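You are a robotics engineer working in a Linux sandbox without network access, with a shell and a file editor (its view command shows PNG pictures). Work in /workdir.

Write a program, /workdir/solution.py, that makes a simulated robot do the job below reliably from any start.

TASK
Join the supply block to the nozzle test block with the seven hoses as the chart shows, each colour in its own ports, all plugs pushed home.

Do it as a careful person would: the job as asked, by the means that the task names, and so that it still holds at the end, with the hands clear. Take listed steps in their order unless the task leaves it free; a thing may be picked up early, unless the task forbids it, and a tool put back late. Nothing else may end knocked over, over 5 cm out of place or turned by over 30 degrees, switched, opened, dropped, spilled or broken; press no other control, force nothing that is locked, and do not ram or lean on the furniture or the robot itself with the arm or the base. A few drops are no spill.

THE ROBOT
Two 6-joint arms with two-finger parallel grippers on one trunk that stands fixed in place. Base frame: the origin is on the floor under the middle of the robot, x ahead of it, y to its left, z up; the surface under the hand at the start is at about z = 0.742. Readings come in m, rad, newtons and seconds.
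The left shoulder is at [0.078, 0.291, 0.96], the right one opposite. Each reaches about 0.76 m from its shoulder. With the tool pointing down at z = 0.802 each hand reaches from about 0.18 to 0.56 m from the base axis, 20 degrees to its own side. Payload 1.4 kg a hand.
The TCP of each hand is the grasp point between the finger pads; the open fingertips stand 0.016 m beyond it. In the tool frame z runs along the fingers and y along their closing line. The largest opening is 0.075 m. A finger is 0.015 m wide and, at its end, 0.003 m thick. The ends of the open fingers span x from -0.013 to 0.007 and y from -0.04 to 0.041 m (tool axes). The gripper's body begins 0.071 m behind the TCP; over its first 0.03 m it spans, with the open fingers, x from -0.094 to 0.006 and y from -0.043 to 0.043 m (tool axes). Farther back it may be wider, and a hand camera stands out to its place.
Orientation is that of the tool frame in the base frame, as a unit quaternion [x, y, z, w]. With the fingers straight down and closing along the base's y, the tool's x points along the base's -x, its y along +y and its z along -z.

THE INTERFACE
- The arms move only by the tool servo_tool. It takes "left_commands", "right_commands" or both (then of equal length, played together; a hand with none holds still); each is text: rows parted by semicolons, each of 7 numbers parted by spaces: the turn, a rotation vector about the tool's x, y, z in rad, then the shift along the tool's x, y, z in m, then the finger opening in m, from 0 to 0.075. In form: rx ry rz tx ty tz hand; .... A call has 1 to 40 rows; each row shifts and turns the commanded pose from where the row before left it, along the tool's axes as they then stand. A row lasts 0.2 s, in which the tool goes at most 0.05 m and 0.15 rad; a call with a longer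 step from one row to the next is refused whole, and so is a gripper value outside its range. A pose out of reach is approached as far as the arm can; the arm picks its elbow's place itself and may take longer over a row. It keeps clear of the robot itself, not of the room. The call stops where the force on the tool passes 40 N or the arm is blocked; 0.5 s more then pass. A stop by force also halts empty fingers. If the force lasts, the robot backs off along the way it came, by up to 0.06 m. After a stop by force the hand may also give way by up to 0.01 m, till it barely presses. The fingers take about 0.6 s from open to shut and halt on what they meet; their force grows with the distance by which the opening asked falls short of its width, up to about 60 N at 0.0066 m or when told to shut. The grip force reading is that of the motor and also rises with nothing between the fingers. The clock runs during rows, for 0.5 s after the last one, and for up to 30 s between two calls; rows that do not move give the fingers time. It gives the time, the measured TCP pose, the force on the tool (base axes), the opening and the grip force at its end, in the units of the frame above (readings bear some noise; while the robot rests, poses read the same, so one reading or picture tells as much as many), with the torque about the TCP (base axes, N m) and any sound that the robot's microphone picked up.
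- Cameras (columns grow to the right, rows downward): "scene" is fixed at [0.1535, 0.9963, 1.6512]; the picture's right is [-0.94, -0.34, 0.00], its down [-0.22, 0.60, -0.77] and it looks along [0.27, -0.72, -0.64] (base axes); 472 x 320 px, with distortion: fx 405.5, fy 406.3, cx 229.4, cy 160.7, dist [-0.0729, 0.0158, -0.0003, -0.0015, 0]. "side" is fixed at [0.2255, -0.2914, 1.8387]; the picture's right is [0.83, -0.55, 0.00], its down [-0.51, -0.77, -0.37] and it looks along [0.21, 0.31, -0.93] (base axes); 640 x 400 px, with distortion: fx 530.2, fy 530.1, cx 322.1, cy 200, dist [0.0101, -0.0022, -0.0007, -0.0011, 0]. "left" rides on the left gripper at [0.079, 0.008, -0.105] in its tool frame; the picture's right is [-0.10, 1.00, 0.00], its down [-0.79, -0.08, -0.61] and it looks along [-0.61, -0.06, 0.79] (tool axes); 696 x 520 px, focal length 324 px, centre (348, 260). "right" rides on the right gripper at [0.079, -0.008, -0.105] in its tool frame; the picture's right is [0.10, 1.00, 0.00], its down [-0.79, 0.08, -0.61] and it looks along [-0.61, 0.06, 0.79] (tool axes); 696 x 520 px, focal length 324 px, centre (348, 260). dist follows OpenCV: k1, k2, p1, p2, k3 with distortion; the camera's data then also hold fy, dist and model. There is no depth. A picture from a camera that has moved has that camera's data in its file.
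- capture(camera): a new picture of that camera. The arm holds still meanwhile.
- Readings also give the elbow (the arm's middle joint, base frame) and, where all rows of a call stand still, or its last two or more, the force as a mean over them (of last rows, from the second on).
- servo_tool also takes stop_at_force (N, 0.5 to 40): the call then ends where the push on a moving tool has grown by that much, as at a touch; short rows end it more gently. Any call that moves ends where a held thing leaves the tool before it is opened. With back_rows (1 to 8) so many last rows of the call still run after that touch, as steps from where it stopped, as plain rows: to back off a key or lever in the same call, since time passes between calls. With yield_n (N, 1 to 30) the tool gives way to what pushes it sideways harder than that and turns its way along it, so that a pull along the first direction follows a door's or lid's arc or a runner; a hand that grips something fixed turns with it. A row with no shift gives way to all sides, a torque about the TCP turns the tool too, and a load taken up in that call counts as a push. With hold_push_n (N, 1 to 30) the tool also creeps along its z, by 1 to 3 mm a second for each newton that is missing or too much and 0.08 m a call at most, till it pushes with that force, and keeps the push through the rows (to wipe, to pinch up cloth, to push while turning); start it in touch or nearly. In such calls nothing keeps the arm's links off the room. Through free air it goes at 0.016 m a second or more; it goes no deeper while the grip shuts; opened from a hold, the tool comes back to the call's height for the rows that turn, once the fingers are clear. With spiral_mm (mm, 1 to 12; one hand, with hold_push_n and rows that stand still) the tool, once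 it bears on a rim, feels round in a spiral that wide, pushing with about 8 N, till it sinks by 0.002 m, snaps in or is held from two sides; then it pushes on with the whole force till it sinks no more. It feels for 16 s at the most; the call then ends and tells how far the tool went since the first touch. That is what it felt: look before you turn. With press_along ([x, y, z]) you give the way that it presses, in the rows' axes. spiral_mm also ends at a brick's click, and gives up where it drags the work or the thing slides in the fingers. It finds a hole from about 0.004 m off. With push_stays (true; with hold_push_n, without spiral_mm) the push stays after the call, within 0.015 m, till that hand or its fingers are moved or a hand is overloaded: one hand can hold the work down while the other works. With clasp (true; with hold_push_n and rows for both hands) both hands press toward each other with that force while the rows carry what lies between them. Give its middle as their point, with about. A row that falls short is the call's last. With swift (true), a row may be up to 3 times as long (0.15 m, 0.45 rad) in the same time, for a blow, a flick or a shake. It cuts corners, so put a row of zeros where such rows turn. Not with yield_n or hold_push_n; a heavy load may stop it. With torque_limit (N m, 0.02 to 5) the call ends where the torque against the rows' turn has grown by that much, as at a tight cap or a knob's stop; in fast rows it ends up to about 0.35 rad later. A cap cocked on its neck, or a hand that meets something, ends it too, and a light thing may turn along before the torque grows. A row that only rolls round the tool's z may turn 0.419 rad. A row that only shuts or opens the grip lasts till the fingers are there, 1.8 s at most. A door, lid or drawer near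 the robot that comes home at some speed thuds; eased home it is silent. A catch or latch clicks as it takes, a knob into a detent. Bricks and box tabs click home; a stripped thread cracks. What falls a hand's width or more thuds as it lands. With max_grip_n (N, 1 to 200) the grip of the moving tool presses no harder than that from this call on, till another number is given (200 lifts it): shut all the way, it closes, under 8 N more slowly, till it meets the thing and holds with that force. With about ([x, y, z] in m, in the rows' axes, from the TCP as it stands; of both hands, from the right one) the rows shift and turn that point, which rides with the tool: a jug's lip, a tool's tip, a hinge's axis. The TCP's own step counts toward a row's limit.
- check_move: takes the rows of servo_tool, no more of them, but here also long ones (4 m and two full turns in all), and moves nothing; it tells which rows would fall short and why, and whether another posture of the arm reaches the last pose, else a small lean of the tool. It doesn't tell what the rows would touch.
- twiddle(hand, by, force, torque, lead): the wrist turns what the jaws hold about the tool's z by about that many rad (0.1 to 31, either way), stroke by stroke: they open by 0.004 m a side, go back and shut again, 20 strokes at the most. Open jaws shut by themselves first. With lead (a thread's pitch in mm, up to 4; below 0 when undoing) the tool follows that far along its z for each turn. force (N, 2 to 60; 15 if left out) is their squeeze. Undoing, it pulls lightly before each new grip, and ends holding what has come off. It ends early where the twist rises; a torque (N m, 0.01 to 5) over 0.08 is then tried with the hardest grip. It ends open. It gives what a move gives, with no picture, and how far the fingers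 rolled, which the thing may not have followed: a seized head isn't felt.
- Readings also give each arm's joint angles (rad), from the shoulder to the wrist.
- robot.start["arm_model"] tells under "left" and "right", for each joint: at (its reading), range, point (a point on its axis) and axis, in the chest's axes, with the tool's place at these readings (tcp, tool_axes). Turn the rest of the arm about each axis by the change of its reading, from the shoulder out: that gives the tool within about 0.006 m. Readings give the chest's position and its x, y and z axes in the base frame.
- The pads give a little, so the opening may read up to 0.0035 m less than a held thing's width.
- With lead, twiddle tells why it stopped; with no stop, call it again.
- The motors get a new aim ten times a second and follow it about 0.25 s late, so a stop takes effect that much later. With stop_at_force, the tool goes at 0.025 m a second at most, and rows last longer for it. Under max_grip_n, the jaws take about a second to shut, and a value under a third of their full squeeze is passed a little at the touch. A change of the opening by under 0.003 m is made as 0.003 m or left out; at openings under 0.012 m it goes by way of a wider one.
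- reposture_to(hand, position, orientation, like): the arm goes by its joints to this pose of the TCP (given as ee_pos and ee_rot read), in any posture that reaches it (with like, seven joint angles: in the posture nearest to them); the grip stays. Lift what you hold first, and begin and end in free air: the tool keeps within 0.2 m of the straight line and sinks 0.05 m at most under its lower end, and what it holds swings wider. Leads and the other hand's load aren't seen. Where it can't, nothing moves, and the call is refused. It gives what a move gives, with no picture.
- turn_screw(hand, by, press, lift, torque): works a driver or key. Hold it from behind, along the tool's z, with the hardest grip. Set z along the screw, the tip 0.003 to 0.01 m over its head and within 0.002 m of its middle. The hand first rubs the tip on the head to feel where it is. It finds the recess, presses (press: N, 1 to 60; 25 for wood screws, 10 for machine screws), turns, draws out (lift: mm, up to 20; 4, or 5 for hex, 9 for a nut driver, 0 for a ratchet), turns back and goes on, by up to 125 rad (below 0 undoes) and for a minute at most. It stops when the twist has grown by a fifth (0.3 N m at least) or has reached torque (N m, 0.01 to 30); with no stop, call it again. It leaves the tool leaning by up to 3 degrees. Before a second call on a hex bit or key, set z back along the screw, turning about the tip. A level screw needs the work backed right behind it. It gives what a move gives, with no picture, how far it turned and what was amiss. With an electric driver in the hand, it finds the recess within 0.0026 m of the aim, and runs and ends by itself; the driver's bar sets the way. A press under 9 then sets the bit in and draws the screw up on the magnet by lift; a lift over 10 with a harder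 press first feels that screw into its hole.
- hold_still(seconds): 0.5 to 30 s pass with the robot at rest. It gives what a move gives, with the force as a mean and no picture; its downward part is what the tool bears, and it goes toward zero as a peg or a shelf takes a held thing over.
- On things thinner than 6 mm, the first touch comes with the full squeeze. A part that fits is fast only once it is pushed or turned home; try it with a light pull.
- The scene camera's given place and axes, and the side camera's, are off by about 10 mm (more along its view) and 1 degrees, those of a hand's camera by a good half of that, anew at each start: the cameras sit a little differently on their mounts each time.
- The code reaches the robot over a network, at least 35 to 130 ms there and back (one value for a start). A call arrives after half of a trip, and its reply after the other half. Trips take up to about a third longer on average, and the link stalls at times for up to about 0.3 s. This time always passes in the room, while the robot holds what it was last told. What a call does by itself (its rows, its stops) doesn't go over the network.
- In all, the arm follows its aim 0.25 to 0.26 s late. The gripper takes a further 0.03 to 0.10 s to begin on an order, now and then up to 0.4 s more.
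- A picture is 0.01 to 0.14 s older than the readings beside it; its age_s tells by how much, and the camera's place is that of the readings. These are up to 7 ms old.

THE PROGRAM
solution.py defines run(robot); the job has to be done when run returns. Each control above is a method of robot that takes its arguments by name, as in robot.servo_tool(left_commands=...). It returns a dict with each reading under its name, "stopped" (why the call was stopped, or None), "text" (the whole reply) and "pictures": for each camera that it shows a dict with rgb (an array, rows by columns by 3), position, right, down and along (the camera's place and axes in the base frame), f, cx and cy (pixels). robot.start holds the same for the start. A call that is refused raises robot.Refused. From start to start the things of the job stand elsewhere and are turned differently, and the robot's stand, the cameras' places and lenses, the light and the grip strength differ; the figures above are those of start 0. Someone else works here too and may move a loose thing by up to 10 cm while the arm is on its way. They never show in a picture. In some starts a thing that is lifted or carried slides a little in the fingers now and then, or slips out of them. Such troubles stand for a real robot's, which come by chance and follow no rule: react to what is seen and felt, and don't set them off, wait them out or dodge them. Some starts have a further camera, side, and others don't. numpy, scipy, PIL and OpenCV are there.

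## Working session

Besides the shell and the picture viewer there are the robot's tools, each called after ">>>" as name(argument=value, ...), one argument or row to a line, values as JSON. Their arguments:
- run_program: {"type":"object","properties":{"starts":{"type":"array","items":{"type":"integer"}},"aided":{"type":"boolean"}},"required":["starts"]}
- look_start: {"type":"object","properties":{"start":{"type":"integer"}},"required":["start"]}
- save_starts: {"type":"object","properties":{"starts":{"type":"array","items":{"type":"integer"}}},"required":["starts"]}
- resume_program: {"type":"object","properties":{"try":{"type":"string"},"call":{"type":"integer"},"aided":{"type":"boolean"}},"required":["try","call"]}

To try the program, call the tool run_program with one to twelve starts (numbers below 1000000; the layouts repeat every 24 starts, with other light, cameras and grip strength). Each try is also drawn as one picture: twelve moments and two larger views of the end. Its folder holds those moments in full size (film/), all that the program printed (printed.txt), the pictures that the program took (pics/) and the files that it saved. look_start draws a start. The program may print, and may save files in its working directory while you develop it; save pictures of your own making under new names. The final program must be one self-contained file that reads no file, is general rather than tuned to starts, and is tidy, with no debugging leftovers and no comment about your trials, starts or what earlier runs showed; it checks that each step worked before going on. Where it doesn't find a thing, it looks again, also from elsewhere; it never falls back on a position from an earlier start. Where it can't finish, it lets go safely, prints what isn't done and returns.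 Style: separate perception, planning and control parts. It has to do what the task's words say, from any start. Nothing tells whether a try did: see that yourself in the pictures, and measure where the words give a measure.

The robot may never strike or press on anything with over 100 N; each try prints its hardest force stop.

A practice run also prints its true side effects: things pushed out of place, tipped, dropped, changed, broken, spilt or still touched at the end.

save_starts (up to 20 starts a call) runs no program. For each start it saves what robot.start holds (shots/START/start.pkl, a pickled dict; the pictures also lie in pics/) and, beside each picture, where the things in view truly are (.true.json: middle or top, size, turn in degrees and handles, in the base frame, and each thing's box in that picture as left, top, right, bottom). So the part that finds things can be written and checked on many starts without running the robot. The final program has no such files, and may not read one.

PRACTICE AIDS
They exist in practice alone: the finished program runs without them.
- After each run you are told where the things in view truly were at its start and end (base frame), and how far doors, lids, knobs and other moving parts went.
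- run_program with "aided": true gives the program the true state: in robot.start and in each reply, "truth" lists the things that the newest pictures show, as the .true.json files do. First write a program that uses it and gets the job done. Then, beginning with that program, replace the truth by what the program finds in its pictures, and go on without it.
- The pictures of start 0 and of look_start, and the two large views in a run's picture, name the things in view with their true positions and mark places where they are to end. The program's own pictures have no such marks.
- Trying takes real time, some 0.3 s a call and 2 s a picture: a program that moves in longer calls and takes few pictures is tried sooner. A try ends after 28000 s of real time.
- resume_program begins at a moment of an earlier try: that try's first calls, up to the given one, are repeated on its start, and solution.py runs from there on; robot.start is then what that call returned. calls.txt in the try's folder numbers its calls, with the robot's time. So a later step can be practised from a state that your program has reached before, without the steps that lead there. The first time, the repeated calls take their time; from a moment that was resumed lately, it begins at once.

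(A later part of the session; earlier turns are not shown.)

```bash
cd /workdir; cat src/d_plan.py
```

```text
# ======================================================================================
# Planning
# ======================================================================================

GRIP_POINT = np.array([0.0022, 0.0, 0.0105])  # where a plug's middle is to be in the tool frame
# Degrees from the fingers to the pin for plugging in. With less the gripper's body is in the
# hose's way, with more its camera meets the table.
GRIP_ANGLE = 54.0
GOOD_GRIP = Plug(GRIP_POINT, turn(1, np.radians(GRIP_ANGLE)) @ UP)
HOVER = 0.013  # of a pin over its port
# Boxes in the base frame: the table, and the robot's own plate, mast and shoulders.
TABLE = [([0.1, -1, 0], [1.2, 1, TABLE_Z])]
BODY = [([-0.1, -0.46, 0.79], [0.162, 0.46, 0.862]), ([-0.1, -0.04, 0], [0.01, 0.04, 2]),
        ([-0.1, 0.24, 0.8], [0.12, 0.36, 1.0]), ([-0.1, -0.36, 0.8], [0.12, -0.24, 1.0])]


def grip_angle(grip):
    return np.degrees(np.arctan2(grip.axis[0], grip.axis[2]))


def facing(pose):
    """The level direction in which the fingers point."""
    return unit(pose[:3, 2] * [1, 1, 0])


def grasp_poses(plug, angles, directions):
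    """Tool poses that hold the plug at these grip angles, the fingers coming in these directions."""
    angles = np.radians(angles)[..., None]
    ahead = unit(directions - (directions @ plug.axis)[..., None] * plug.axis) * np.sign(angles)
    x = np.sin(angles) * plug.axis - np.cos(angles) * ahead
    z = np.cos(angles) * plug.axis + np.sin(angles) * ahead
    axes = np.stack([x, np.cross(z, x), z], axis=-1)
    return frame(axes, plug.centre - axes @ GRIP_POINT)


def upright_pose(grip, heading, tip):
    """The tool pose at that heading in which the held plug points straight down, its tip there."""
    axes = attitude(0.0, grip_angle(grip))
    axes = turn(2, np.radians(heading)) @ swing_to(axes @ grip.axis, -UP) @ axes
    return frame(axes, tip - axes @ grip.tip)


def dangle(poses, grip):
    """Where the free plug hangs when the other is held in the air."""
    leaving = -poses[..., :3, :3] @ grip.axis
    slope, slopes = np.degrees(np.arcsin(leaving[..., 2:])), [-90, -45, 0, 45, 90]
    out = np.interp(slope, slopes, [0.0, 0.07, 0.12, 0.14, 0.138])
    down = np.interp(slope, slopes, [0.3, 0.275, 0.23, 0.183, 0.141])
    return apply(poses, grip.centre) + out * unit(leaving * [1, 1, 0]) - down * UP


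def hand_spheres(opening):
    """Spheres that cover the fingers, the gripper's body, the wrist and the camera."""
    shares = np.array([(i, j, 8 - i - j) for i in range(9) for j in range(9 - i)]) / 8
    outer = np.vstack([shares @ [[5, 2.6, 16], [7.5, 31, -68], [-93, 15, -56]], [-13, 4, 2]]) / 1000
    finger = np.vstack([outer, outer * [1, 0, 1]]) + [0.0, max(opening, 2 * BARREL_RADIUS) / 2, 0.0]
    body = np.column_stack(grid(np.linspace(-0.094, 0.007, 5), np.linspace(-0.045, 0.045, 5), [-0.071, -0.1]))
    rest = np.array([[0.086, 0, -0.114, 0.015], [0.045, 0, -0.115, 0.008],
                     [-0.044, 0, -0.125, 0.035], [-0.044, 0, -0.166, 0.042]])
    points = np.vstack([finger, finger * [1, -1, 1], body, rest[:, :3]])
    return points, np.append(np.zeros(len(points) - len(rest)), rest[:, 3])


def hands_gap(pose, opening, other_poses, other_opening):
    """The room between one hand and the other in each of its poses."""
    (points, radii), (others, other_radii) = hand_spheres(opening), hand_spheres(other_opening)
    points, others = apply(pose, points), apply(other_poses, others)
    gaps = cKDTree(points).query(others, distance_upper_bound=0.1)[0]
    for point, radius in zip(points[radii > 0], radii[radii > 0]):
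        gaps = np.minimum(gaps, np.linalg.norm(others - point, axis=-1) - radius)
    return (gaps - other_radii).min(axis=-1)


def box_distance(points, boxes):
    """The distance to the nearest of some boxes; negative inside one."""
    least = np.inf
    for low, high in boxes:
        beyond = np.maximum(np.array(low) - points, points - np.array(high))
        least = np.minimum(least, np.linalg.norm(np.maximum(beyond, 0), axis=-1)
                           + np.minimum(beyond.max(axis=-1), 0))
    return least


def shortfall(value, wanted):
    return np.maximum(wanted - value, 0)


def off_body(hand, q):
    """The room between the back of the hand and the robot's body, as the robot reckons it."""
    points, radii = hand_spheres(0.0)
    back = (radii > 0) | (abs(points[:, 1]) > 0.04) & (abs(points[:, 0] + 0.044) > 0.04)
    return (box_distance(apply(forward(hand, np.nan_to_num(q)), points[back]), BODY) - radii[back]).min(axis=-1)


def freedom(hand, q):
    """How far a posture is from one that the robot refuses, in rad of its joints."""
    return np.minimum(joint_room(q), 12 * (off_body(hand, q) - 0.008))


@dataclass
class Grasp:
    hand: str
    plug: Plug
    pose: np.ndarray
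    back: np.ndarray  # the direction from which the fingers come
    opening: float
    cost: float


class Planner:
    """Chooses poses and ways that the arms reach and that keep clear of the things around."""

    # From the middle of the ports: the blocks, the cones behind them, the chart, the next bench.
    BENCH = [([-0.13, 0.042, 0], [0.13, 0.126, BLOCK_TOP]), ([-0.13, -0.126, 0], [0.13, -0.042, BLOCK_TOP]),
             ([0.145, 0.054, 0], [0.21, 0.114, 0.82]), ([0.145, -0.114, 0], [0.21, -0.054, 0.82]),
             ([0.22, -0.24, 0], [0.6, 0.2, 0.86]), ([0.26, -0.24, 0], [0.6, 0.24, 1.05]),
             ([0.04, 0.32, 0], [0.26, 0.5, 0.88]), ([-0.1, 0.36, 0], [0.6, 0.9, 0.82])]

    def __init__(self, calibration, seated):
        self.calibration = calibration
        self.seated = seated

    @property
    def bench(self):
        x, y, yaw = self.calibration.rows.mean(axis=0)
        return frame(turn(2, yaw), [x, y, 0.0])

    def floor(self):
        """Closely spaced points on the table and on the blocks' tops."""
        points = np.column_stack(grid(np.arange(0.1, 0.8, 0.002), np.arange(-0.5, 0.5, 0.002), [TABLE_Z]))
        points[box_distance(apply(np.linalg.inv(self.bench), points), self.BENCH[:2]) < 0, 2] = BLOCK_TOP
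        return points

    def arches(self):
        """Points on the seated plugs, and on their hoses up to the top of the arch."""
        angle, points = np.linspace(0, np.pi / 2, 15)[:, None], []
        for index, colour in self.seated.items():
            port = self.calibration.ports[index]
            middle = np.mean([self.calibration.port(hand, colour) for hand in HANDS], axis=0)
            points += [port + 0.008 * UP, port + 0.02 * UP,
                       middle + (port - middle) * np.cos(angle) + (0.034 + 0.098 * np.sin(angle)) * UP]
        return np.vstack(points)

    def room(self, points):
        """The distance from points to the nearest thing that must not be touched."""
        bench = self.bench
        room = np.minimum(box_distance((points - bench[:3, 3]) @ bench[:3, :3], self.BENCH),
                          box_distance(points, TABLE + BODY))
        if self.seated:
            room = np.minimum(room, cKDTree(self.arches()).query(points, distance_upper_bound=0.08)[0] - BARREL_RADIUS)
        return room

    def clearance(self, poses, opening, tips=True):
        """The room round the hand in each pose, with or without its fingertips."""
        points, radii = hand_spheres(opening)
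        counted = tips | (points[:, 2] < -0.01)
        return (self.room(apply(poses, points[counted])) - radii[counted]).min(axis=-1)

    def reach(self, hand, poses):
        return freedom(hand, self.calibration.joints(hand, poses))

    def overlook(self, hand, target, heading, tilt, distance):
        """A pose that views the target, from farther off where the hand would else be near a thing."""
        poses = np.array([view_pose(hand, target, heading, tilt, distance + more, self.calibration.joints)
                          for more in (0.0, 0.03, 0.06, 0.1)])
        return poses[shortfall(self.clearance(poses, WIDE_OPEN), 0.025).argmin()]

    def grasp_lying(self, hand, plug, tried):
        """The best way to take up a loose plug: unlike those tried, and if it can be, fit for plugging in."""
        flat = abs(plug.axis[2]) < 0.5
        if abs(plug.axis[2]) < 0.14:
            plug = Plug(plug.centre, unit(plug.axis * [1, 1, 0]))
        angles, rolls, skews = grid([GRIP_ANGLE + 3, 68, 80, 92, 105, -75, -90, -105] + [25, 40, -25, -45] * (not flat),
                                    np.radians(np.arange(-24, 25, 6) if flat else np.arange(-180, 180, 20)),
                                    np.radians(np.arange(-16, 17, 8) if flat else [0]))
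        ahead = rotation(rolls[:, None] * plug.axis) @ unit(plug.axis * plug.axis[2] - UP + [1e-4, 0, 0])
        # The closing fingers turn a plug that lies a little askew between them.
        poses = frame(turn(2, skews), plug.centre - turn(2, skews) @ plug.centre) @ grasp_poses(plug, angles, ahead)
        back = -ahead if flat else -poses[:, :3, 2]
        reach = np.minimum(self.reach(hand, poses), self.reach(hand, shifted(poses, 0.06 * back)))
        cost = (1.0 * (angles != GRIP_ANGLE + 3) + 1.0 * (angles < 0) + 0.004 * abs(abs(angles) - 75)
                + 4 * poses[:, 2, 1]**2 + 4 * skews**2 + 3 * shortfall(reach, 0.15) + 100 * (reach < 0.03) + (not flat)
                + 100 * shortfall(self.clearance(shifted(poses, 0.05 * back), 0.044), 0.006))
        for old in tried:
            if np.linalg.norm(old.plug.centre - plug.centre) < 0.03:
                cost += 0.7 + 0.8 * (degrees_between(poses[:, :3, 2], old.pose[:3, 2]) < 10)
        grasps = []
        # A narrow opening slips in between the plug and a hose that lies against it.
        for opening in (0.019,) if len(tried) % 2 else (0.028, 0.022):
            # Once below a block's top, a fingertip may slide down its side.
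            total = (cost + 50 * (0.028 - opening) * (1 + 5 * abs(skews))
                     + 400 * shortfall(self.clearance(poses, opening, tips=False), 0.003)
                     + 400 * shortfall(self.clearance(shifted(poses, 0.025 * back), opening), 0.006)
                     + 60 * shortfall(self.clearance(shifted(poses, 0.006 * UP), opening), 0.003))
            best = total.argmin()
            grasps.append(Grasp(hand, plug, poses[best], back[best], opening, total[best]))
        return min(grasps, key=lambda grasp: grasp.cost)

    def grasp_hanging(self, hand, plug, holder_pose, angle):
        """The pose in which to hold a plug that hangs from the other hand, at about that grip angle."""
        inward = turn(2, np.radians(-106 * SIDE[hand]))[:, 0]
        rolls, changes = grid(np.radians(np.arange(-120, 121, 5)), [0, 15, -15, 30, -30])
        angles = np.sign(angle) * np.maximum(abs(angle) + changes, min(abs(angle), GRIP_ANGLE))
        directions = rotation(rolls[:, None] * plug.axis) @ unit(inward - (inward @ plug.axis) * plug.axis)
        poses = grasp_poses(plug, angles, directions)
        trouble = (10 * shortfall(self.reach(hand, poses), 0.2)
                   + 100 * shortfall(self.clearance(poses, WIDE_OPEN), 0.015)
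                   + 100 * shortfall(hands_gap(holder_pose, 0.0, poses, WIDE_OPEN), 0.02))
        best = np.argmin(trouble + 0.008 * degrees_between(directions, inward) + 0.028 * abs(changes) + 0.018 * changes)
        if trouble[best] > 1.7:
            raise Setback("the hanging plug can't be reached")
        return poses[best]

    def presentation(self, hand, grip):
        """The pose from which the free plug hangs over the blocks, within the other hand's reach."""
        meeting = np.array([0.35, -0.045 * SIDE[hand], 0.96])
        headings, tilts = grid(np.arange(-82.0, -57.0, 4.0), np.arange(20.0, 85.0, 2.0))
        poses = frame(attitude(SIDE[hand] * headings, tilts), np.zeros(3))
        poses = shifted(poses, meeting - dangle(poses, grip))
        # A hose that leaves the fingers too steeply may fall over backward.
        cost = (0.03 * shortfall(grip_angle(grip) % 360 - tilts, 22) + 0.002 * tilts + 0.008 * headings
                + 8 * shortfall(self.reach(hand, poses), 0.14))
        return poses[cost.argmin()]

    def resting_place(self, hand):
        """A plug as it lies when that hand has laid its hose down beside the blocks."""
        centre = apply(self.bench, [-0.13, 0.25 * SIDE[hand], TABLE_Z + BARREL_RADIUS])
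        return Plug(np.maximum(centre, [0.27, -1, 0]), -self.bench[:3, 0])

    def hoist(self, hand, plug):
        """The pose that raises a lying hose over its own length."""
        place = (plug.centre - 0.08 * plug.axis) * [1, 1, 0] + 1.1 * UP
        out = place - shoulder(hand)
        heading, distance = np.arctan2(out[1], out[0]), np.hypot(out[0], out[1])
        tilts, distances = grid(np.arange(10.0, 61.0, 5.0), np.arange(0.25, 0.55, 0.02))
        places = shoulder(hand) + np.outer(distances, turn(2, heading)[:, 0]) + out[2] * UP
        poses = frame(attitude(np.degrees(heading), tilts), places)
        cost = 0.002 * tilts + abs(distances - distance) + 3 * shortfall(self.reach(hand, poses), 0.2)
        return poses[cost.argmin()]

    def plugging_heading(self, hand, grip, port):
        """The heading at which to plug in: from outside the block, with little load on the wrist.

        The robot has to accept the pose that is commanded for pressing, far though that is from the true one.
        """
        headings = SIDE[hand] * np.arange(-125.0, -54.0, 2.5)
        poses = upright_pose(grip, headings, port)
        q = np.nan_to_num(self.calibration.joints(hand, poses))
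        lever = levers(hand, q, grip.tip)
        pressed = q - 35 * lever / STIFFNESS
        reach = np.minimum(joint_room(q), joint_room(pressed))
        cost = (0.01 * abs(SIDE[hand] * headings + 87) + 10 * shortfall(reach, 0.15) + 100 * (reach < 0)
                + 40 * shortfall(0.115, abs(lever[:, 3:]).max(axis=1))
                + 100 * shortfall(self.clearance(poses, 0.0), 0.008)
                + 100 * shortfall(off_body(hand, pressed), 0.005))
        return headings[cost.argmin()]

    def watch_pose(self, hand, port, worker_pose, holding, picture):
        """The pose from which a hand watches the other at a port, across that one's line of sight."""
        side, opening = SIDE[hand], 0.0 if holding else 0.03
        x, y, z, headings, tilts = grid(np.arange(-0.12, 0.11, 0.02), side * np.arange(0.09, 0.18, 0.02),
                                        np.arange(0.04, 0.19, 0.02), side * np.arange(-110, 1, 10),
                                        np.arange(10, 53, 7))
        poses = frame(attitude(headings, tilts), port + np.column_stack([x, y, z]))
        cameras = poses @ self.calibration.mount(hand)
        sight = port - cameras[:, :3, 3]
        around = port + np.column_stack(grid(np.linspace(-0.021, 0.021, 4), [-0.016, 0.016], [0.0, 0.022, 0.044]))
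        hidden = 1 - sample(picture.free, pixels(apply(np.linalg.inv(cameras), around))).mean(axis=1)
        crossing = degrees_between(sight * [1, 1, 0], worker_pose[:3, 2] * [1, 1, 0])
        span = np.linalg.norm(poses[:, :3, 3] - worker_pose[:3, 3], axis=1)
        cost = (4 * np.linalg.norm(sight, axis=1) + 10 * hidden + ((crossing - 138) / 25)**2
                + ((degrees_between(sight, -UP) - 65) / 30)**2
                + (degrees_between(sight, cameras[:, :3, 2]) / 75)**2
                + 10 * shortfall(self.reach(hand, poses), 0.15)
                + holding * (30 * shortfall(0.17, span) + 10 * shortfall(span, 0.12) + 0.01 * shortfall(tilts, 40)))
        best = np.argsort(cost)[:500]
        poses, sight = poses[best], unit(sight[best])
        line = port + 0.01 * UP - sight[:, None] * np.arange(0.02, 0.2, 0.008)[:, None]
        cost = (cost[best] + 100 * shortfall(self.room(line).min(axis=1), 0.011)
                + 150 * shortfall(self.clearance(poses, opening), 0.018)
                + 150 * shortfall(hands_gap(worker_pose, 0.03, poses, opening), 0.025))
        note("watch cost %.2f" % cost.min(), x[best][cost.argmin()].round(2), y[best][cost.argmin()].round(2), z[best][cost.argmin()].round(2), headings[best][cost.argmin()], tilts[best][cost.argmin()])  # dev
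        return poses[cost.argmin()]

    def room_along(self, hand, path, opening):
        """The room round a hand along a joint path; shut fingers are taken to hold a plug."""
        poses = self.calibration.tool(hand, path)
        room = np.minimum(self.clearance(poses, opening), off_body(hand, path) - 0.005)
        if not opening:
            plug = apply(poses, [GOOD_GRIP.centre, GOOD_GRIP.tip])
            room = np.minimum(room, (self.room(plug) - [0.01, 0.005]).min(axis=1))
        return room

    def way(self, hand, start, goal, opening):
        """Joint angles from start to goal: straight if there is room, else in a bow."""
        share = np.linspace(0, 1, 25)[:, None]
        first, last = forward(hand, start), forward(hand, goal)
        twist = Rotation.from_matrix(last[:3, :3] @ first[:3, :3].T).as_rotvec()
        straight = frame(rotation(share * twist) @ first[:3, :3], (1 - share) * first[:3, 3] + share * last[:3, 3])
        by_joints = forward(hand, (1 - share) * start + share * goal)
        bows = unit(np.array([UP, [-0.4, SIDE[hand], 0.7], [1.0, 0.0, 1.0]]))
        hops = [0 * UP] + [size * ((1 - share) * leaving + share * arriving)
                           for size, leaving, arriving in product((0.02, 0.05, 0.1, 0.16), bows, bows)]
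        ways = []
        for hop, poses in product(hops, (straight, by_joints)):
            path = inverse(hand, shifted(poses, hop * np.sqrt(4 * share * (1 - share))))
            if joint_room(path).min() > -0.02 and abs(np.diff(path, axis=0)).max() < 0.3:
                room = self.room_along(hand, path, opening)
                lack = shortfall(room, np.interp(share[:, 0], [0, 0.25, 0.75, 1],
                                                 np.minimum([room[0], 1, 1, room[-1]], 0.015)) - 0.003)
                ways.append((lack.max() + 0.04 * hop.max(), len(ways), path))
                if not lack.any():
                    break
        if ways and min(ways)[0] > 0.009: note("tight way", hand, "%.3f %d" % min(ways)[:2], first[:3, 3].round(2), last[:3, 3].round(2), start.round(1), goal.round(1))  # dev
        if not ways or min(ways)[0] > 0.015:
            raise Setback("there is no free way")
        return min(ways)[2]

    def ways(self, starts, goals, openings):
        """Ways for both hands; one goes ahead of the other where they would else meet."""
        paths = {hand: self.way(hand, starts[hand], goal, openings[hand]) for hand, goal in goals.items()}
        if len(paths) == 1:
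            return paths
        options = []
        for delays in ((0, 0), (0, 10), (10, 0), (0, 24), (24, 0)):
            timed = {hand: np.pad(paths[hand], ((delay, max(delays) - delay), (0, 0)), "edge")
                     for hand, delay in zip(HANDS, delays)}
            left, right = (self.calibration.tool(hand, timed[hand]) for hand in HANDS)
            gap = min(hands_gap(one, openings["left"], other, openings["right"])
                      for one, other in zip(left[1:-1:2], right[1:-1:2]))
            options.append((-gap, len(options), timed))
            if gap > 0.015:
                break
        if len(options) > 1: note("gaps", np.array([-o[0] for o in options]))  # dev
        return min(options)[2]


def view_pose(hand, target, heading, tilt, distance, joints=inverse):
    """A tool pose whose camera has the target in the free part of its picture, as far as in reach."""
    axes, slope = attitude(SIDE[hand] * heading, tilt), np.radians(74 - tilt)
    camera = target - distance * turn(2, np.radians(SIDE[hand] * heading)) @ [np.cos(slope), 0, -np.sin(slope)]
    pose = frame(axes, camera - axes @ CAMERA_MOUNT[hand][:3, 3])
    x, y, lifts = grid(np.arange(-0.14, 0.15, 0.02), np.arange(-0.14, 0.15, 0.02), np.radians([0, 6, 12, 18]))
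    poses = shifted(pose @ frame(turn(1, -lifts), np.zeros(3)), np.column_stack([x, y, 0 * x]))
    cost = np.hypot(x, y) + 0.4 * lifts + 3 * shortfall(freedom(hand, joints(hand, poses)), 0.25)
    return poses[cost.argmin()]
```

```bash
cd /workdir; cat src/f_job.py
```

```text
class Job:
    """The steps of the job, each checked before the next."""

    REST = {hand: frame(attitude(0.0, 10.0), [0.32, 0.38 * SIDE[hand], 1.0]) for hand in HANDS}
    # Heading, tilt, distance, and how far beyond the middle of the ports to look.
    SURVEY = [(-80, 48, 0.26, 0.02), (-45, 38, 0.40, 0.0), (0, 35, 0.22, 0.0), (-30, 25, 0.2, 0.06),
              (-60, 10, 0.2, -0.02), (-10, -20, 0.22, -0.03), (10, 0, 0.27, -0.05)]
    PATIENCE = 3000.0  # s, after which no more hose is begun
    STROKE = [10, 14, 18, 22, 26, 29, 31, 33, 28, 23, 18, 13, 8, 4]  # N, row by row
    # Where to look for hoses, from the middle of the ports, with heading and tilt.
    SEARCH = [(-0.08, 0.24, -70, 10), (-0.11, 0.2, 0, -10), (0.12, 0.22, -50, 15), (0.0, 0.0, -60, 5),
              (-0.11, 0.33, 0, -10), (-0.16, 0.03, -30, -5)]

    def __init__(self, robot):
        self.arms = Arms(robot)
        self.calibration = self.planner = None
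        self.grips = {}  # for each hand that holds a plug, that plug in the tool frame
        self.spoilt = set()  # the hands that have to take their plug anew
        self.seated = {}  # for each port index, the colour of the plug that is home in it
        self.doubted = set()  # the seated plugs, as hand and colour, that were not seen home
        self.tried = {colour: [] for colour in CHART}  # the grasps tried on each hose
        self.order = list(CHART)

    # ---- looking and moving ----

    def look(self, hand):
        picture = self.calibration.picture(hand, self.arms.capture(hand), self.arms.joints(hand), self.arms.width(hand))
        keep(picture, self)  # dev
        return picture

    def pose(self, hand):
        return self.calibration.tool(hand, self.arms.joints(hand))

    def held_plug(self, hand):
        return self.grips[hand].moved(self.pose(hand))

    def travel(self, poses, settle=(), pace=0.6):
        goals = {hand: self.calibration.joints(hand, pose) for hand, pose in poses.items()}
        if min(joint_room(goal) for goal in goals.values()) < -0.02:
            raise Setback("a pose is out of reach")
        self.arms.glide(self.planner.ways(self.arms.aim, goals, self.arms.opening), pace, settle)
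        if not all(self.holds_plug(hand) for hand in self.grips):
            raise Setback("a plug slipped from the fingers")

    def straight(self, hand, pose, steps):
        """Joint angles for a short way to the pose, ahead of it by the joints' friction."""
        start, goal = self.arms.aim[hand], self.calibration.joints(hand, pose)
        lead = STICTION * np.tanh((goal - start) / STICTION)
        return np.linspace(start, goal, steps + 1)[1:] + lead

    def holds_plug(self, hand):
        return self.arms.opening[hand] == 0 and 0.0105 < self.arms.width(hand) < 0.0148

    def draw_back(self, hand, offset):
        """Moves the hand straight into free air, and lets it settle there."""
        start = self.arms.aim[hand]
        path = inverse(hand, shifted(forward(hand, start), np.linspace(0, offset, 6)))
        path = np.clip(path[joint_room(path) > -0.4], JOINT_LOW + 0.02, JOINT_HIGH - 0.02)
        self.arms.glide({hand: np.vstack([start, start, path])}, 0.3, [hand])
        self.arms.trust_readings(hand)

    # ---- the survey ----

    def sweep_to(self, poses):
        """Moves high over the table toward these poses; a picture from short of them is as good."""
        with suppress(Setback):
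            self.arms.glide({hand: np.linspace(self.arms.aim[hand], inverse(hand, pose), 25)
                             for hand, pose in poses.items()}, 0.7)
        self.arms.wait(0.5)

    def first_sight(self, hand):
        """Looks across the table till a whole row of ports is in the picture."""
        places = [(x, y) for x in (0.42, 0.54, 0.3) for y in (0.0, -0.1, 0.1, -0.2, 0.2)]
        if self.calibration:
            places.insert(0, self.calibration.rows[HANDS.index(hand), :2])
        for place in places:
            self.sweep_to({hand: view_pose(hand, np.append(place, BLOCK_TOP), -80, 20, 0.33)})
            q = self.arms.joints(hand)
            picture = Picture(hand, self.arms.capture(hand), q, forward(hand, q) @ CAMERA_MOUNT[hand], None, [])
            keep(picture, self)  # dev
            row, side = find_row(picture)
            if side:
                self.calibration = self.calibration or Calibration(row, side)
                self.calibration.add(picture, 7 * HANDS.index(side) + np.arange(7), picture.project(row))
                return picture
        raise Setback("the ports were not found")

    def survey(self):
        """Finds the ports and calibrates each arm by views of them from many sides."""
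        self.sweep_to(self.REST)
        for hand in HANDS:
            pictures, calibration = [self.first_sight(hand)], self.calibration
            for heading, tilt, distance, beyond in self.SURVEY:
                calibration.solve()
                target = calibration.ports.mean(axis=0) + [beyond, 0.02 * SIDE[hand], 0.0]
                self.sweep_to({hand: view_pose(hand, target, heading, tilt, distance)})
                pictures.append(self.look(hand))
                index, uv = sight_ports(pictures[-1], calibration.ports, 30)
                if len(index) >= 4:
                    calibration.add(pictures[-1], index, uv)
            calibration.fingertips[hand] = find_fingertips(pictures)
            calibration.solve()
            for picture in pictures:
                picture.camera = calibration.camera(hand, picture.joints)
            calibration.grey[hand] = find_grey(pictures, calibration.ports)
            note(hand, [(len(m), *m.mean(0).round(1).tolist()) for m in calibration.misfits(hand)])  # dev
            self.sweep_to({hand: self.REST[hand]})
        self.planner = Planner(self.calibration, self.seated)
        note("bench", self.planner.bench[:2, 3])  # dev

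    # ---- taking up a hose ----

    def look_from(self, poses):
        """Pictures from these poses, with the fingers wide open and an idle hand at rest."""
        self.arms.opening.update(left=WIDE_OPEN, right=WIDE_OPEN)
        self.travel({**self.REST, **poses})
        self.arms.wait(0.5)
        return [self.look(hand) for hand in poses]

    def choose_order(self):
        """Puts first a hose that lies between the blocks: it can't wait till others arch over it."""
        bench, floor = self.planner.bench, self.planner.floor()
        picture, = self.look_from({"left": self.planner.overlook("left", bench[:3, 3] + TABLE_Z * UP, -70, 0, 0.31)})
        floor = floor[abs(apply(np.linalg.inv(bench), floor)[:, 1]) < 0.08]
        self.order.sort(key=lambda colour: not lying_plugs(picture, colour, floor))

    def sightings(self, colour):
        """Looks the table and the blocks over; for each view, the loose plugs of that colour."""
        first = "left" if CHART[colour]["left"].startswith("P") else "right"
        views = list(product((first, OTHER[first]), self.SEARCH))
        views.insert(1 if self.tried[colour] else len(self.SEARCH), (None, None))
        for hand, view in views:
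            if hand:
                x, y, heading, tilt = view
                target = apply(self.planner.bench, [x, SIDE[hand] * y, TABLE_Z])
                pictures = self.look_from({hand: self.planner.overlook(hand, target, heading, tilt, 0.31)})
                plugs = lying_plugs(pictures[0], colour, self.planner.floor())
            else:
                target = apply(self.planner.bench, [-0.04, 0.0, BLOCK_TOP])
                pictures = self.look_from({hand: self.planner.overlook(hand, target, -70, 20, 0.34) for hand in HANDS})
                plugs = fallen_plugs(pictures, colour)
            for plug in plugs: seen("lying" if hand else "fallen", colour, plug, pictures, plug.centre.round(3))  # dev
            yield plugs

    def find_hose(self, colour):
        """The best grasp on a plug of that colour; the longer the search, the poorer it may be."""
        best = None
        for number, plugs in enumerate(self.sightings(colour)):
            for hand, plug in product(HANDS, plugs):
                grasp = self.planner.grasp_lying(hand, plug, self.tried[colour])
                if not best or grasp.cost < best.cost:
                    best = grasp
            if best: note("best cost %.2f" % best.cost, best.hand)  # dev
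            if best and best.cost < 2.0 + number:
                return best
        raise Setback("the hose was not found within reach")

    def pick_up(self, colour):
        grasp = self.find_hose(colour)
        hand = grasp.hand
        self.tried[colour].append(grasp)
        self.arms.opening[hand] = 0.044
        self.travel({**self.REST, hand: shifted(grasp.pose, 0.055 * grasp.back)}, [hand])
        self.arms.trust_readings(hand)
        picture = self.look(hand)
        sure = UP if abs(grasp.plug.axis[2]) < 0.5 else grasp.back
        axes = np.vstack([square_to(sure), sure]).T
        plugs = plugs_near(picture, colour, Belief(grasp.plug, [0.008, 0.008, 0.002], [0.3, 0.3, 0.06], axes))
        if plugs: seen("close", colour, plugs[0], [picture])  # dev
        if not plugs or plugs[0].score < 0.42 or not is_painted(picture, colour, plugs[0]):
            raise Setback("the plug is no longer where it was seen")
        grasp = self.tried[colour][-1] = self.planner.grasp_lying(hand, plugs[0], self.tried[colour][:-1])
        self.arms.opening[hand] = grasp.opening
        self.travel({hand: shifted(grasp.pose, 0.024 * grasp.back)}, [hand])
        self.arms.must_play({hand: self.straight(hand, shifted(grasp.pose, -0.003 * grasp.back - 0.002 * UP), 5)})
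        grip = grasp.plug.moved(np.linalg.inv(self.pose(hand)))
        note("pick", hand, "angle %.0f open %.3f cost %.2f" % (grip_angle(grip), grasp.opening, grasp.cost), (grip.centre * 1000).round(1), "roll %.2f" % grasp.pose[2, 1])  # dev
        self.arms.grip(hand, 0.0)
        self.note_grip(hand, colour, grip)
        self.arms.must_play({hand: self.straight(hand, shifted(grasp.pose, 0.05 * grasp.back), 4)})
        self.travel({hand: self.planner.hoist(hand, grasp.plug)}, pace=0.5)

    def note_grip(self, hand, colour, grip):
        """Checks by their opening and by eye that the shut fingers hold the plug, and notes how."""
        picture, pose = self.look(hand), self.pose(hand)
        grip = Plug(grip.centre * [1, 0, 1], unit(grip.axis * [1, 0, 1]))
        belief = Belief(grip.moved(pose), [0.003, 0.001, 0.003], 0.02, pose[:3, :3])
        plug = max(plugs_near(picture, colour, belief) + [fit_plug([picture], colour, belief.plug, belief)],
                   key=lambda plug: plug.score)
        g = plug.moved(np.linalg.inv(pose)); seen("held", colour, plug, [picture], "w %.4f angle %.0f" % (self.arms.width(hand), grip_angle(grip)), (g.centre * 1000).round(1), belief=belief)  # dev
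        if not self.holds_plug(hand) or self.arms.width(hand) < 0.0116 or plug.score < 0.18:
            raise Setback("the fingers did not close on the plug")
        self.grips[hand] = Plug(apply(np.linalg.inv(pose), plug.centre), grip.axis)
        self.spoilt.discard(hand)

    # ---- passing the hose between the hands ----

    def offer(self, hand):
        """The pose in which a hand offers its hose to the other, and how the free plug then hangs."""
        pose = self.planner.presentation(hand, self.grips[hand])
        return pose, Plug(dangle(pose, self.grips[hand]), -UP)

    def leave_hanging(self, hand):
        """Lets go of a plug just where it will hang from the other hand."""
        offer, plug = self.offer(OTHER[hand])
        pose = self.planner.grasp_hanging(hand, plug, offer, grip_angle(self.grips[hand]))
        self.travel({OTHER[hand]: offer, hand: pose}, pace=0.5)
        del self.grips[hand]
        self.arms.grip(hand, WIDE_OPEN)
        self.draw_back(hand, -0.06 * facing(pose))

    def find_hanging(self, hand, colour):
        """Finds the plug that hangs from the other hand, in two views that agree."""
        offer, expected = self.offer(OTHER[hand])
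        self.arms.opening[hand] = WIDE_OPEN
        pictures = []
        for heading, lean in ((-35, 0.3), (-85, 0.4), (-20, 0.8)):
            self.travel({OTHER[hand]: offer, hand: self.planner.overlook(hand, expected.centre, heading, 60, 0.25)}, pace=0.45)
            self.arms.wait(2.0)
            pictures = [self.look(hand), pictures[0] if pictures else self.look(OTHER[hand])]
            belief = Belief(expected, 0.04, lean)
            plug = locate_plug(pictures, colour, belief, 0.004)
            seen("hanging", colour, plug, pictures, "off", ((plug.centre - expected.centre) * 1000).round(1), plug.axis.round(2), [int(p.shows(plug.centre)) for p in pictures], belief=belief)  # dev
            if plug.score > 0.3:
                if pictures[1].shows(plug.centre):
                    return plug
                expected = Plug(plug.centre, unit(plug.axis - UP))
        raise Setback("the hanging plug was not found")

    def take_hanging(self, hand, colour):
        """Takes the plug that hangs from the other hand, or takes it anew."""
        if hand in self.grips:
            self.leave_hanging(hand)
        plug = self.find_hanging(hand, colour)
        # A hose that hangs straight passes nearer to the gripper's body than one that arches away.
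        angle = GRIP_ANGLE + (0 if self.held_plug(OTHER[hand]).axis[2] < -0.2 else 3)
        for step in range(6):
            self.travel({hand: self.planner.grasp_hanging(hand, plug, self.pose(OTHER[hand]), angle)}, [hand], 0.5)
            self.arms.trust_readings(hand)
            picture, pose = self.look(hand), self.pose(hand)
            plugs = plugs_near(picture, colour, Belief(plug, 0.012, [0.03, 0.1, 0.03], pose[:3, :3]))
            if not plugs or plugs[0].score < 0.3:
                raise Setback("the hanging plug was lost from sight")
            plug = plugs[0]
            grip = plug.moved(np.linalg.inv(pose))
            ahead = np.cross(plug.axis, pose[:3, 1])
            short = (plug.centre - apply(pose, GRIP_POINT)) @ ahead
            seen("near", colour, plug, [picture], "angle %.0f short %.1f" % (angle, short * 1000), ((grip.centre - GRIP_POINT) * 1000).round(1), plug.axis.round(2))  # dev
            if short < 0.002 and np.linalg.norm(grip.centre - GRIP_POINT) < 0.01:
                self.arms.must_play({hand: self.straight(hand, shifted(pose, plug.centre - apply(pose, GRIP_POINT)), 2)})
                self.arms.grip(hand, 0.0)
                if self.arms.width(hand) < 0.02:
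                    self.note_grip(hand, colour, Plug(GRIP_POINT, grip.axis))
                    return
                # The roots of the fingers have met the hose.
                note("roots", self.arms.width(hand))  # dev
                self.arms.grip(hand, WIDE_OPEN)
                angle += 4
            elif short > (0.002 if step else 0.006):
                # A plug that keeps ahead of the fingers is pushed by the gripper's body on its hose.
                angle += min(1 + 400 * short, 5 + 150 * short)
                plug.centre -= max(short - 0.008, 0) * ahead
        raise Setback("the hanging plug kept moving away")

    def well_held(self, hand):
        """Whether the hand can plug in without taking its plug anew."""
        grip = self.grips.get(hand)
        return (grip is not None and hand not in self.spoilt and -7 < grip_angle(grip) - GRIP_ANGLE < 11
                and (grip.centre - GRIP_POINT) @ grip.axis > -0.0045)

    # ---- plugging in ----

    def past_own_plug(self, picture):
        """The picture, with the plug in its own hand marked as blocking the view."""
        if picture.hand in self.grips:
            picture.hide(apply(np.linalg.inv(self.calibration.mount(picture.hand)), self.grips[picture.hand].corners))
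        return picture

    def measure(self, hand, colour, port, spread):
        """Finds the held plug in both cameras' pictures, relative to the ports."""
        pictures = [self.look(hand), self.past_own_plug(self.look(OTHER[hand]))]
        marks = [anchor(picture, self.calibration.ports, self.seated, port) for picture in pictures]
        pose = pictures[0].camera @ np.linalg.inv(self.calibration.mount(hand))
        fingers = [pictures[1].local(apply(pose, solid)) for solid in gripper_solids(self.arms.width(hand))[:2]]
        pictures[1].hide(min(fingers, key=lambda corners: np.linalg.norm(corners[0])))
        held = self.grips[hand].moved(pose)
        belief = Belief(held, [spread, 0.001, spread], [0.05, 0.015, 0.05], pose[:3, :3])
        plug = locate_plug(pictures, colour, belief, 0.0007)
        slid = locate_plug(pictures, colour, Belief(held, [0.004, 0.001, 0.004], [0.3, 0.015, 0.3], pose[:3, :3]), 0.0007)
        if slid.score > plug.score + 0.04:
            plug = slid
        grip = plug.moved(np.linalg.inv(pose))
        seen("port", colour, plug, pictures, "marks", marks, "tip", ((plug.tip - port) * 1000).round(1), "lean", np.degrees(plug.axis[:2]).round(1), "grip %.1f" % grip_angle(grip), (grip.centre * 1000).round(1), belief=belief, port=port)  # dev
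        if plug.score < 0.15:
            raise Setback("the held plug was not seen")
        self.grips[hand] = grip
        return plug

    def pressing(self, hand, q, forces):
        """Joint angles to command so that the plug, resting at q, presses down with these forces."""
        return q - np.outer(forces, levers(hand, q, self.grips[hand].tip) / STIFFNESS)

    def take_places(self, hand, colour):
        """Brings the plug over its port, and the other hand to where it can watch."""
        other, port = OTHER[hand], self.calibration.port(hand, colour)
        heading = self.planner.plugging_heading(hand, self.grips[hand], port)
        pose = upright_pose(self.grips[hand], heading, port + HOVER * UP)
        blank = self.calibration.picture(other, np.zeros((*PICTURE_SIZE[::-1], 3)), self.arms.joints(other), self.arms.width(other))
        watch = self.planner.watch_pose(other, port, pose, other in self.grips, self.past_own_plug(blank))
        note("plug in", hand, "heading", heading)  # dev
        self.travel({hand: shifted(pose, 0.04 * UP - 0.025 * facing(pose)), other: watch}, pace=0.5)
        self.travel({hand: shifted(pose, 0.004 * UP)}, [hand], 0.3)
        self.arms.trust_readings(hand)
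        return heading

    def plug_in(self, hand, colour):
        """Sets the pin down till it is seen in the hole, and pushes till it snaps."""
        port, heading = self.calibration.port(hand, colour), self.take_places(hand, colour)
        aimed = self.measure(hand, colour, port, 0.003).moved(np.linalg.inv(self.pose(hand)))
        nudge, snaps = np.zeros(3), self.arms.sounds["snap"]
        # What to try after a vain push: with the pin in the hole other leans, else other places.
        leans, shifts = [0, 0, 4, -4], [0, 0.0022, -0.0022, 0.0044]
        for attempt in range(12):
            if not (self.well_held(hand) and leans and shifts):
                break
            note("nudge", (nudge * 1000).round(1), "aim %.1f" % grip_angle(aimed), leans[0], shifts[0])  # dev
            axis = turn(1, np.radians(leans[0])) @ aimed.axis
            shift = shifts[0] * turn(2, np.radians(heading))[:, 0]
            pose = upright_pose(Plug(aimed.tip - TIP_REACH * axis, axis), heading, port + nudge + shift)
            self.travel({hand: shifted(pose, HOVER * UP)}, [hand], 0.3)
            descent = self.straight(hand, shifted(pose, -0.002 * UP), 4)
            resting = descent[-1]
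            self.arms.must_play({hand: np.vstack([descent, self.pressing(hand, resting, [2, 4, 6])])})
            plug = self.measure(hand, colour, port, 0.0015)
            miss, depth = (port + shift - plug.tip) * [1, 1, 0], port[2] - plug.tip[2]
            slack = np.interp(depth, [0.0004, 0.0013], [0.0011, 0.003 + abs(shifts[0])]) + 0.00015 * attempt
            if np.linalg.norm(miss) < slack:
                self.arms.play({hand: self.pressing(hand, resting, self.STROKE)})
                note("stroke", self.arms.force(hand), truth(colour, plug))  # dev
                (leans if depth > 0.0011 else shifts).pop(0)
                # With the pin in the hole, the barrel's place tells how the plug leans.
                plug.axis, miss = unit(plug.axis + miss / (2 * TIP_REACH)), miss / 2
            if self.arms.sounds["snap"] > snaps:
                self.seated[port_index(hand, colour)] = colour
                self.let_go(hand, pose)
                return
            self.arms.must_play({hand: np.vstack([resting, self.calibration.joints(hand, shifted(pose, HOVER * UP))])})
            nudge += np.clip((0.6 if attempt else 0.8) * miss, -0.006, 0.006)
            axis = unit(0.3 * aimed.axis + 0.7 * plug.axis @ pose[:3, :3])
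            aimed = Plug(aimed.tip - TIP_REACH * axis, axis)
        self.spoilt.add(hand)
        raise Setback("the plug did not snap in")

    def let_go(self, hand, pose):
        """Opens the fingers round a seated plug and draws them back."""
        self.arms.play({hand: [self.calibration.joints(hand, shifted(pose, -0.009 * UP))]})
        del self.grips[hand]
        self.arms.grip(hand, 0.03)
        self.draw_back(hand, 0.025 * UP - 0.035 * facing(pose))

    def unplug(self, hand, colour):
        """Pulls a seated plug out again, to get at the other end of its hose."""
        index, port = port_index(hand, colour), self.calibration.port(hand, colour)
        grip, plug = GOOD_GRIP, seated_plug(port)
        others = Planner(self.calibration, {k: c for k, c in self.seated.items() if k != index})
        pose = upright_pose(grip, others.plugging_heading(hand, grip, port), plug.tip)
        self.arms.opening[hand] = 0.03
        self.travel({hand: shifted(pose, 0.015 * UP - 0.03 * facing(pose))}, [hand])
        self.arms.trust_readings(hand)
        found = find_seated(self.look(hand), colour, port, 0.004)
        if found.score > 0.3:
            pose = shifted(pose, found.centre - plug.centre)
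        self.arms.must_play({hand: self.straight(hand, pose, 6)})
        self.arms.grip(hand, 0.0)
        if self.arms.width(hand) > 0.004:
            self.note_grip(hand, colour, grip)
        del self.seated[index]
        self.doubted.discard((hand, colour))
        if hand not in self.grips:
            raise Setback("the port is empty")
        self.draw_back(hand, 0.07 * UP)
        note("unplugged", self.held_plug(hand).centre - plug.centre, self.arms.width(hand))  # dev
        if OTHER[hand] in self.open_ends(colour) and OTHER[hand] not in self.grips:
            self.travel({hand: self.planner.hoist(hand, plug)}, pace=0.4)

    # ---- the whole job ----

    def open_ends(self, colour):
        return [hand for hand in HANDS if port_index(hand, colour) not in self.seated]

    def connect(self, colour):
        """Does whatever that hose still needs."""
        for hand in HANDS:
            if (hand, colour) in self.doubted:
                self.unplug(hand, colour)
        ends = self.open_ends(colour)
        if not ends:
            return
        if len(ends) == 1 and not self.well_held(ends[0]):
            self.travel({ends[0]: shifted(self.pose(ends[0]), 0.01 * UP) if ends[0] in self.grips else self.REST[ends[0]]})
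            self.unplug(OTHER[ends[0]], colour)
        if not self.grips:
            self.pick_up(colour)
        for _ in range(4):
            lacking = [hand for hand in self.open_ends(colour) if not self.well_held(hand)]
            if lacking:
                self.take_hanging(min(lacking, key=self.grips.__contains__), colour)
        snapshot(self, "held " + colour)  # dev
        for hand in self.open_ends(colour):
            self.plug_in(hand, colour)

    def recover(self):
        """After a setback: lets go of all but a firmly held plug, and brings the hands into free air."""
        for hand in HANDS:
            if not self.holds_plug(hand):
                self.grips.pop(hand, None)
            with suppress(Setback):
                if hand not in self.grips and not self.arms.opening[hand]:
                    self.arms.grip(hand, 0.03)
                low = forward(hand, self.arms.joints(hand))[2, 3] < 0.95
                self.draw_back(hand, low * np.array([0.0, 0.01 * SIDE[hand], 0.03]))

    def put_down(self, colour):
        """Lays a held hose beside the blocks; with one end plugged in, lays the other by its port."""
        if len(self.grips) == 2:
            self.leave_hanging(OTHER[self.tried[colour][-1].hand])
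        for hand in list(self.grips):
            if len(self.open_ends(colour)) == 2:
                plug = self.planner.resting_place(hand)
                self.travel({**self.REST, hand: self.planner.hoist(hand, plug)}, pace=0.4)
                self.travel({hand: frame(attitude(0.0, 10.0), plug.centre - 0.14 * plug.axis + 0.22 * UP)}, pace=0.3)
                self.travel({hand: frame(attitude(0.0, 0.0), plug.centre + 0.03 * UP)}, pace=0.3)
            else:
                beside = self.calibration.port(hand, colour) + [0.0, 0.025 * SIDE[hand], 0.03]
                self.travel({hand: frame(attitude(-87.0 * SIDE[hand], GRIP_ANGLE), beside)}, pace=0.3)
            del self.grips[hand]
            self.arms.grip(hand, 0.04)
            self.draw_back(hand, np.array([0.0, 0.03 * SIDE[hand], 0.06]))
            note("put down")  # dev

    def persist(self, tries, step, *arguments):
        """Tries a step till it works, and recovers after each setback. Tells whether it worked."""
        for _ in range(tries):
            try:
                step(*arguments)
                return True
            except Setback as setback:
                note("SETBACK", setback)  # dev
                if self.planner: snapshot(self, "setback")  # dev
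                print(f"Setback: {setback}.")
                self.recover()
        return False

    def attend(self, colour):
        """Connects a hose; one that resists is laid down and taken up afresh."""
        for _ in range(2):
            if self.arms.time < self.PATIENCE and not self.persist(4, self.connect, colour):
                self.persist(2, self.put_down, colour)
                self.grips.clear()
                self.recover()

    def inspect(self):
        """Looks at each block from two sides, and notes the plugs that are not seen home."""
        middles = {hand: self.calibration.ports[7 * HANDS.index(hand) + 3] + 0.02 * UP for hand in HANDS}
        views = [self.look_from({hand: self.planner.overlook(hand, middles[hand], heading, 48, 0.22) for hand in HANDS})
                 for heading in (-100, -70)]
        self.doubted = set()
        for hand, pictures in zip(HANDS, zip(*views)):
            ports = {colour: self.calibration.port(hand, colour) for colour in CHART if hand not in self.open_ends(colour)}
            if ports:
                self.doubted.update(product([hand], plugs_amiss(pictures, ports)))

    def undone(self):
        """The hose ends, as hand and colour, that are not known to be home."""
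        return sorted(self.doubted | {(hand, colour) for colour in CHART for hand in self.open_ends(colour)})

    def work(self):
        if not restore(self):  # dev
          if not self.persist(3, self.survey):
            return
          self.persist(2, self.choose_order)
        for _ in range(3):
            for colour in ORDER(self):
                if any(c == colour for _, c in self.undone()): snapshot(self, "hose " + colour)  # dev
                self.attend(colour)
            snapshot(self, "inspect")  # dev
            if self.persist(2, self.inspect) and not self.undone():
                break
        self.persist(3, self.travel, self.REST)


def run(robot):
    job = Job(robot)
    job.work()
    for hand, colour in job.undone():
        print(f"Not done: the {colour} hose is not known to be home in port {CHART[colour][hand]}.")
    if not job.undone():
        print("All seven hoses are connected.")
```

```bash
cd /workdir; export OMP_NUM_THREADS=1; cat dev/mock.py; cat /tmp/bash_jobs.1000/b38f2a99d25b/cmd 2>/dev/null | tail -5; (timeout -s INT 150 python3 -u dev/mock.py 32 0.1 v > /tmp/c 2>&1; tail -30 /tmp/c | cut -c1-200)
```

```text
"""mock.py starts fail_rate [v] : dry run of the control flow with ideal arms and faked perception"""
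import sys,glob,pickle,json,re,time,numpy as np
G={}
for f in sorted(glob.glob('/workdir/src/*.py')): exec(compile(open(f).read(),f,'exec'),G)
globals().update({k:v for k,v in G.items() if not k.startswith('__')})
C=pickle.load(open('/workdir/dev/cal025.pkl','rb')); RATE=float(sys.argv[2]); V=len(sys.argv)>3
class Robot:
    class Refused(Exception): pass
    def __init__(s):
        s.pose={h:Job.REST[h].copy() for h in HANDS}; s.open={h:.075 for h in HANDS}; s.lost={h:False for h in HANDS}; s.t=0; s.start=s.r()
    def r(s,**kw):
        d=dict(t=s.t,stopped=None); d.update(kw)
        for h in HANDS:
            d[h+'_joint angles']=np.insert(inverse(h,s.pose[h]),2,0); d[h+'_ee_pos']=s.pose[h][:3,3]; d[h+'_ee_rot']=Rotation.from_matrix(s.pose[h][:3,:3]).as_quat()
            d[h+'_grip_width']=s.open[h] or (0 if s.lost[h] else .013); d[h+'_wrist_force']=[0,0,0]
        return d
    def servo_tool(s,**kw):
        for k,t in kw.items():
            if not k.endswith('commands'): continue
            h=k.split('_')[0]; rows=np.array([r.split() for r in t.split(';')],float); assert len(rows)<=40
            for r in rows:
                assert np.linalg.norm(r[:3])<=.15 and np.linalg.norm(r[3:6])<=.05
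                s.pose[h]=s.pose[h]@frame(rotation(r[:3]),r[3:6]); s.open[h]=r[6]
                if not joint_room(inverse(h,s.pose[h]))>-.03: note('LIMIT',h,inverse(h,s.pose[h]).round(2))
            s.lost[h]=(s.lost[h] or rng.random()<RATE/6) and not s.open[h]
        s.t+=.2*len(rows)+.6
        if rng.random()<RATE/10: return s.r(stopped='x')
        return s.r(**({'heard':'snap'} if sys._getframe(2).f_code.co_name in('plug_in','push_home') and len(rows)>=14 and rng.random()>4*RATE else {}))
    def hold_still(s,seconds): s.t+=seconds; return s.r()
    def capture(s,camera): return s.r(pictures={camera:{'rgb':np.zeros((520,696,3),np.uint8)}})
def note(*a):
    t=' '.join(map(str,a))
    if "out of reach" in t: import traceback; t+=" ".join("%s:%d"%(f.name,f.lineno) for f in traceback.extract_tb(sys.exc_info()[2])[1:]); t="LIMIT"+t[20:]
    m=re.search(r'(watch|best) cost ([\d.]+)',t)
    if V or re.search('tight|gaps|LIMIT',t) or (m and float(m[2])>2): print('t%.0f'%robot.t,LAB[0],t[:200])
LAB=['']
ok=lambda:0.6*(rng.random()>RATE)
def lying(picture,colour,floor):
    y=dict(white=.30,yellow=.26,orange=.21,black=.16,blue=-.16,red=-.2,green=-.25)[colour]
    ps=[Plug(apply(job.planner.bench,[x,y,.747]),np.array([np.sign(x),0,0]),ok()) for x in(-.11,.19)]
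    return [p for p in ps if picture.shows(p.centre) and p.score>0 and np.linalg.norm(floor-p.centre,axis=1).min()<.02]
def locate(pictures,colour,belief,discord):
    p=Plug(belief.plug.centre.copy(),belief.plug.axis,ok())
    if p.tip[2]<BLOCK_TOP:
        ports=job.calibration.ports; p.centre[:2]=ports[np.linalg.norm(ports-p.tip,axis=1).argmin()][:2]-TIP_REACH*p.axis[:2]
    return p
G.update(note=note,seen=lambda*a,**k:0,keep=lambda*a:0,truth=lambda*a:'',snapshot=lambda j,l:LAB.__setitem__(0,l),ORDER=lambda j:j.order,restore=lambda j:j.persist(2,j.choose_order) or True,plugs_amiss=lambda p,ports:[c for c in ports if rng.random()<RATE],
  lying_plugs=lying,fallen_plugs=lambda*a:[],is_painted=lambda*a:True,plugs_near=lambda p,c,b:[Plug(b.plug.centre,b.plug.axis,ok())],
  fit_plug=lambda p,c,g,*a:Plug(g.centre,g.axis,ok()),locate_plug=locate,anchor=lambda*a:5)
Job.pressing=lambda s,h,q,f:np.tile(q,(len(f),1))
for k,s in enumerate(map(int,sys.argv[1].split(','))):
    rng=np.random.default_rng(s+100*k); robot=Robot(); job=Job(robot); t=time.time()
    cal=job.calibration=Calibration.__new__(Calibration); cal.__dict__.update(C[s]); cal.grey={h:np.ones(3) for h in HANDS}
    job.planner=Planner(cal,job.seated); job.work(); print(s,job.planner.bench[:2,3].round(2),'seated',len(job.seated),'t%.0f'%robot.t,'cpu %.0f'%(time.time()-t))
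t683 held blue watch cost 1.10 -0.06 -0.11 0.08 30.0 45
t683 held blue plug in left heading -87.5
t689 held blue nudge [0. 0. 0.] aim 54.0 0 0
t697 held blue stroke [0 0 0] 
t701 held blue watch cost 1.15 -0.08 0.09 0.1 -50.0 45
t701 held blue plug in right heading 87.5
t707 held blue SETBACK the arm was stopped on its way
Setback: the arm was stopped on its way.
t712 held blue watch cost 1.15 -0.08 0.09 0.1 -50.0 45
t712 held blue plug in right heading 87.5
t716 held blue nudge [0. 0. 0.] aim 57.1 0 0
t723 held blue stroke [0 0 0] 
t731 hose red best cost 0.10 right
t740 hose red pick right angle 57 open 0.028 cost 0.10 [ 6.7 -0.2  4.2] roll 0.00
t759 held red watch cost 1.07 -0.04 -0.11 0.08 30.0 45
t759 held red plug in left heading -87.5
t765 held red nudge [0. 0. 0.] aim 54.0 0 0
t773 held red stroke [0 0 0] 
t777 held red watch cost 1.10 -0.04 0.11 0.08 -30.0 38
t777 held red plug in right heading 90.0
t783 held red nudge [0. 0. 0.] aim 57.1 0 0
t791 held red stroke [0 0 0] 
t810 hose red unplugged [-0.00214159 -0.00026061  0.06614091] 0.013
t810 held red watch cost 1.08 -0.1 -0.09 0.06 50.0 31
t810 held red plug in left heading -87.5
t815 held red nudge [0. 0. 0.] aim 54.0 0 0
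t823 held red stroke [0 0 0] 
t824 held red nudge [0. 0. 0.] aim 54.1 0 0
t831 held red stroke [0 0 0] 
32 [0.45 0.04] seated 14 t845 cpu 49
```

```bash
cd /workdir; export OMP_NUM_THREADS=1; sed -i 's/default_rng(s+100\*k)/default_rng(s+100*k+int(__import__("os").environ.get("SEED",0)))/' dev/mock.py; wc /tmp/b; (SEED=200 timeout -s INT 150 python3 -u dev/mock.py 32 0.1 v > /tmp/c 2>&1; tail -12 /tmp/c | cut -c1-200) & (SEED=300 timeout -s INT 150 python3 -u dev/mock.py 40 0.1 v > /tmp/d 2>&1; tail -3 /tmp/d | cut -c1-200); wait
```

```text
 16 126 752 /tmp/b
t727 held white watch cost 3.90 -0.04 0.15 0.08 -20.0 38
t727 held white plug in right heading 87.5
t733 held white nudge [0. 0. 0.] aim 54.0 0 0
t741 held white stroke [0 0 0] 
t755 hose black unplugged [-0.00198143 -0.00056152  0.06571964] 0.013
t755 held black watch cost 3.53 -0.1 -0.09 0.1 60.0 45
t755 held black plug in left heading -87.5
t761 held black nudge [0. 0. 0.] aim 54.0 0 0
t769 held black stroke [0 0 0] 
t770 held black nudge [0. 0. 0.] aim 54.0 0 0
t778 held black stroke [0 0 0] 
32 [0.45 0.04] seated 14 t791 cpu 51
t900 held green nudge [0. 0. 0.] aim 54.0 0 0
t908 held green stroke [0 0 0] 
40 [ 0.46 -0.11] seated 14 t921 cpu 56
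```

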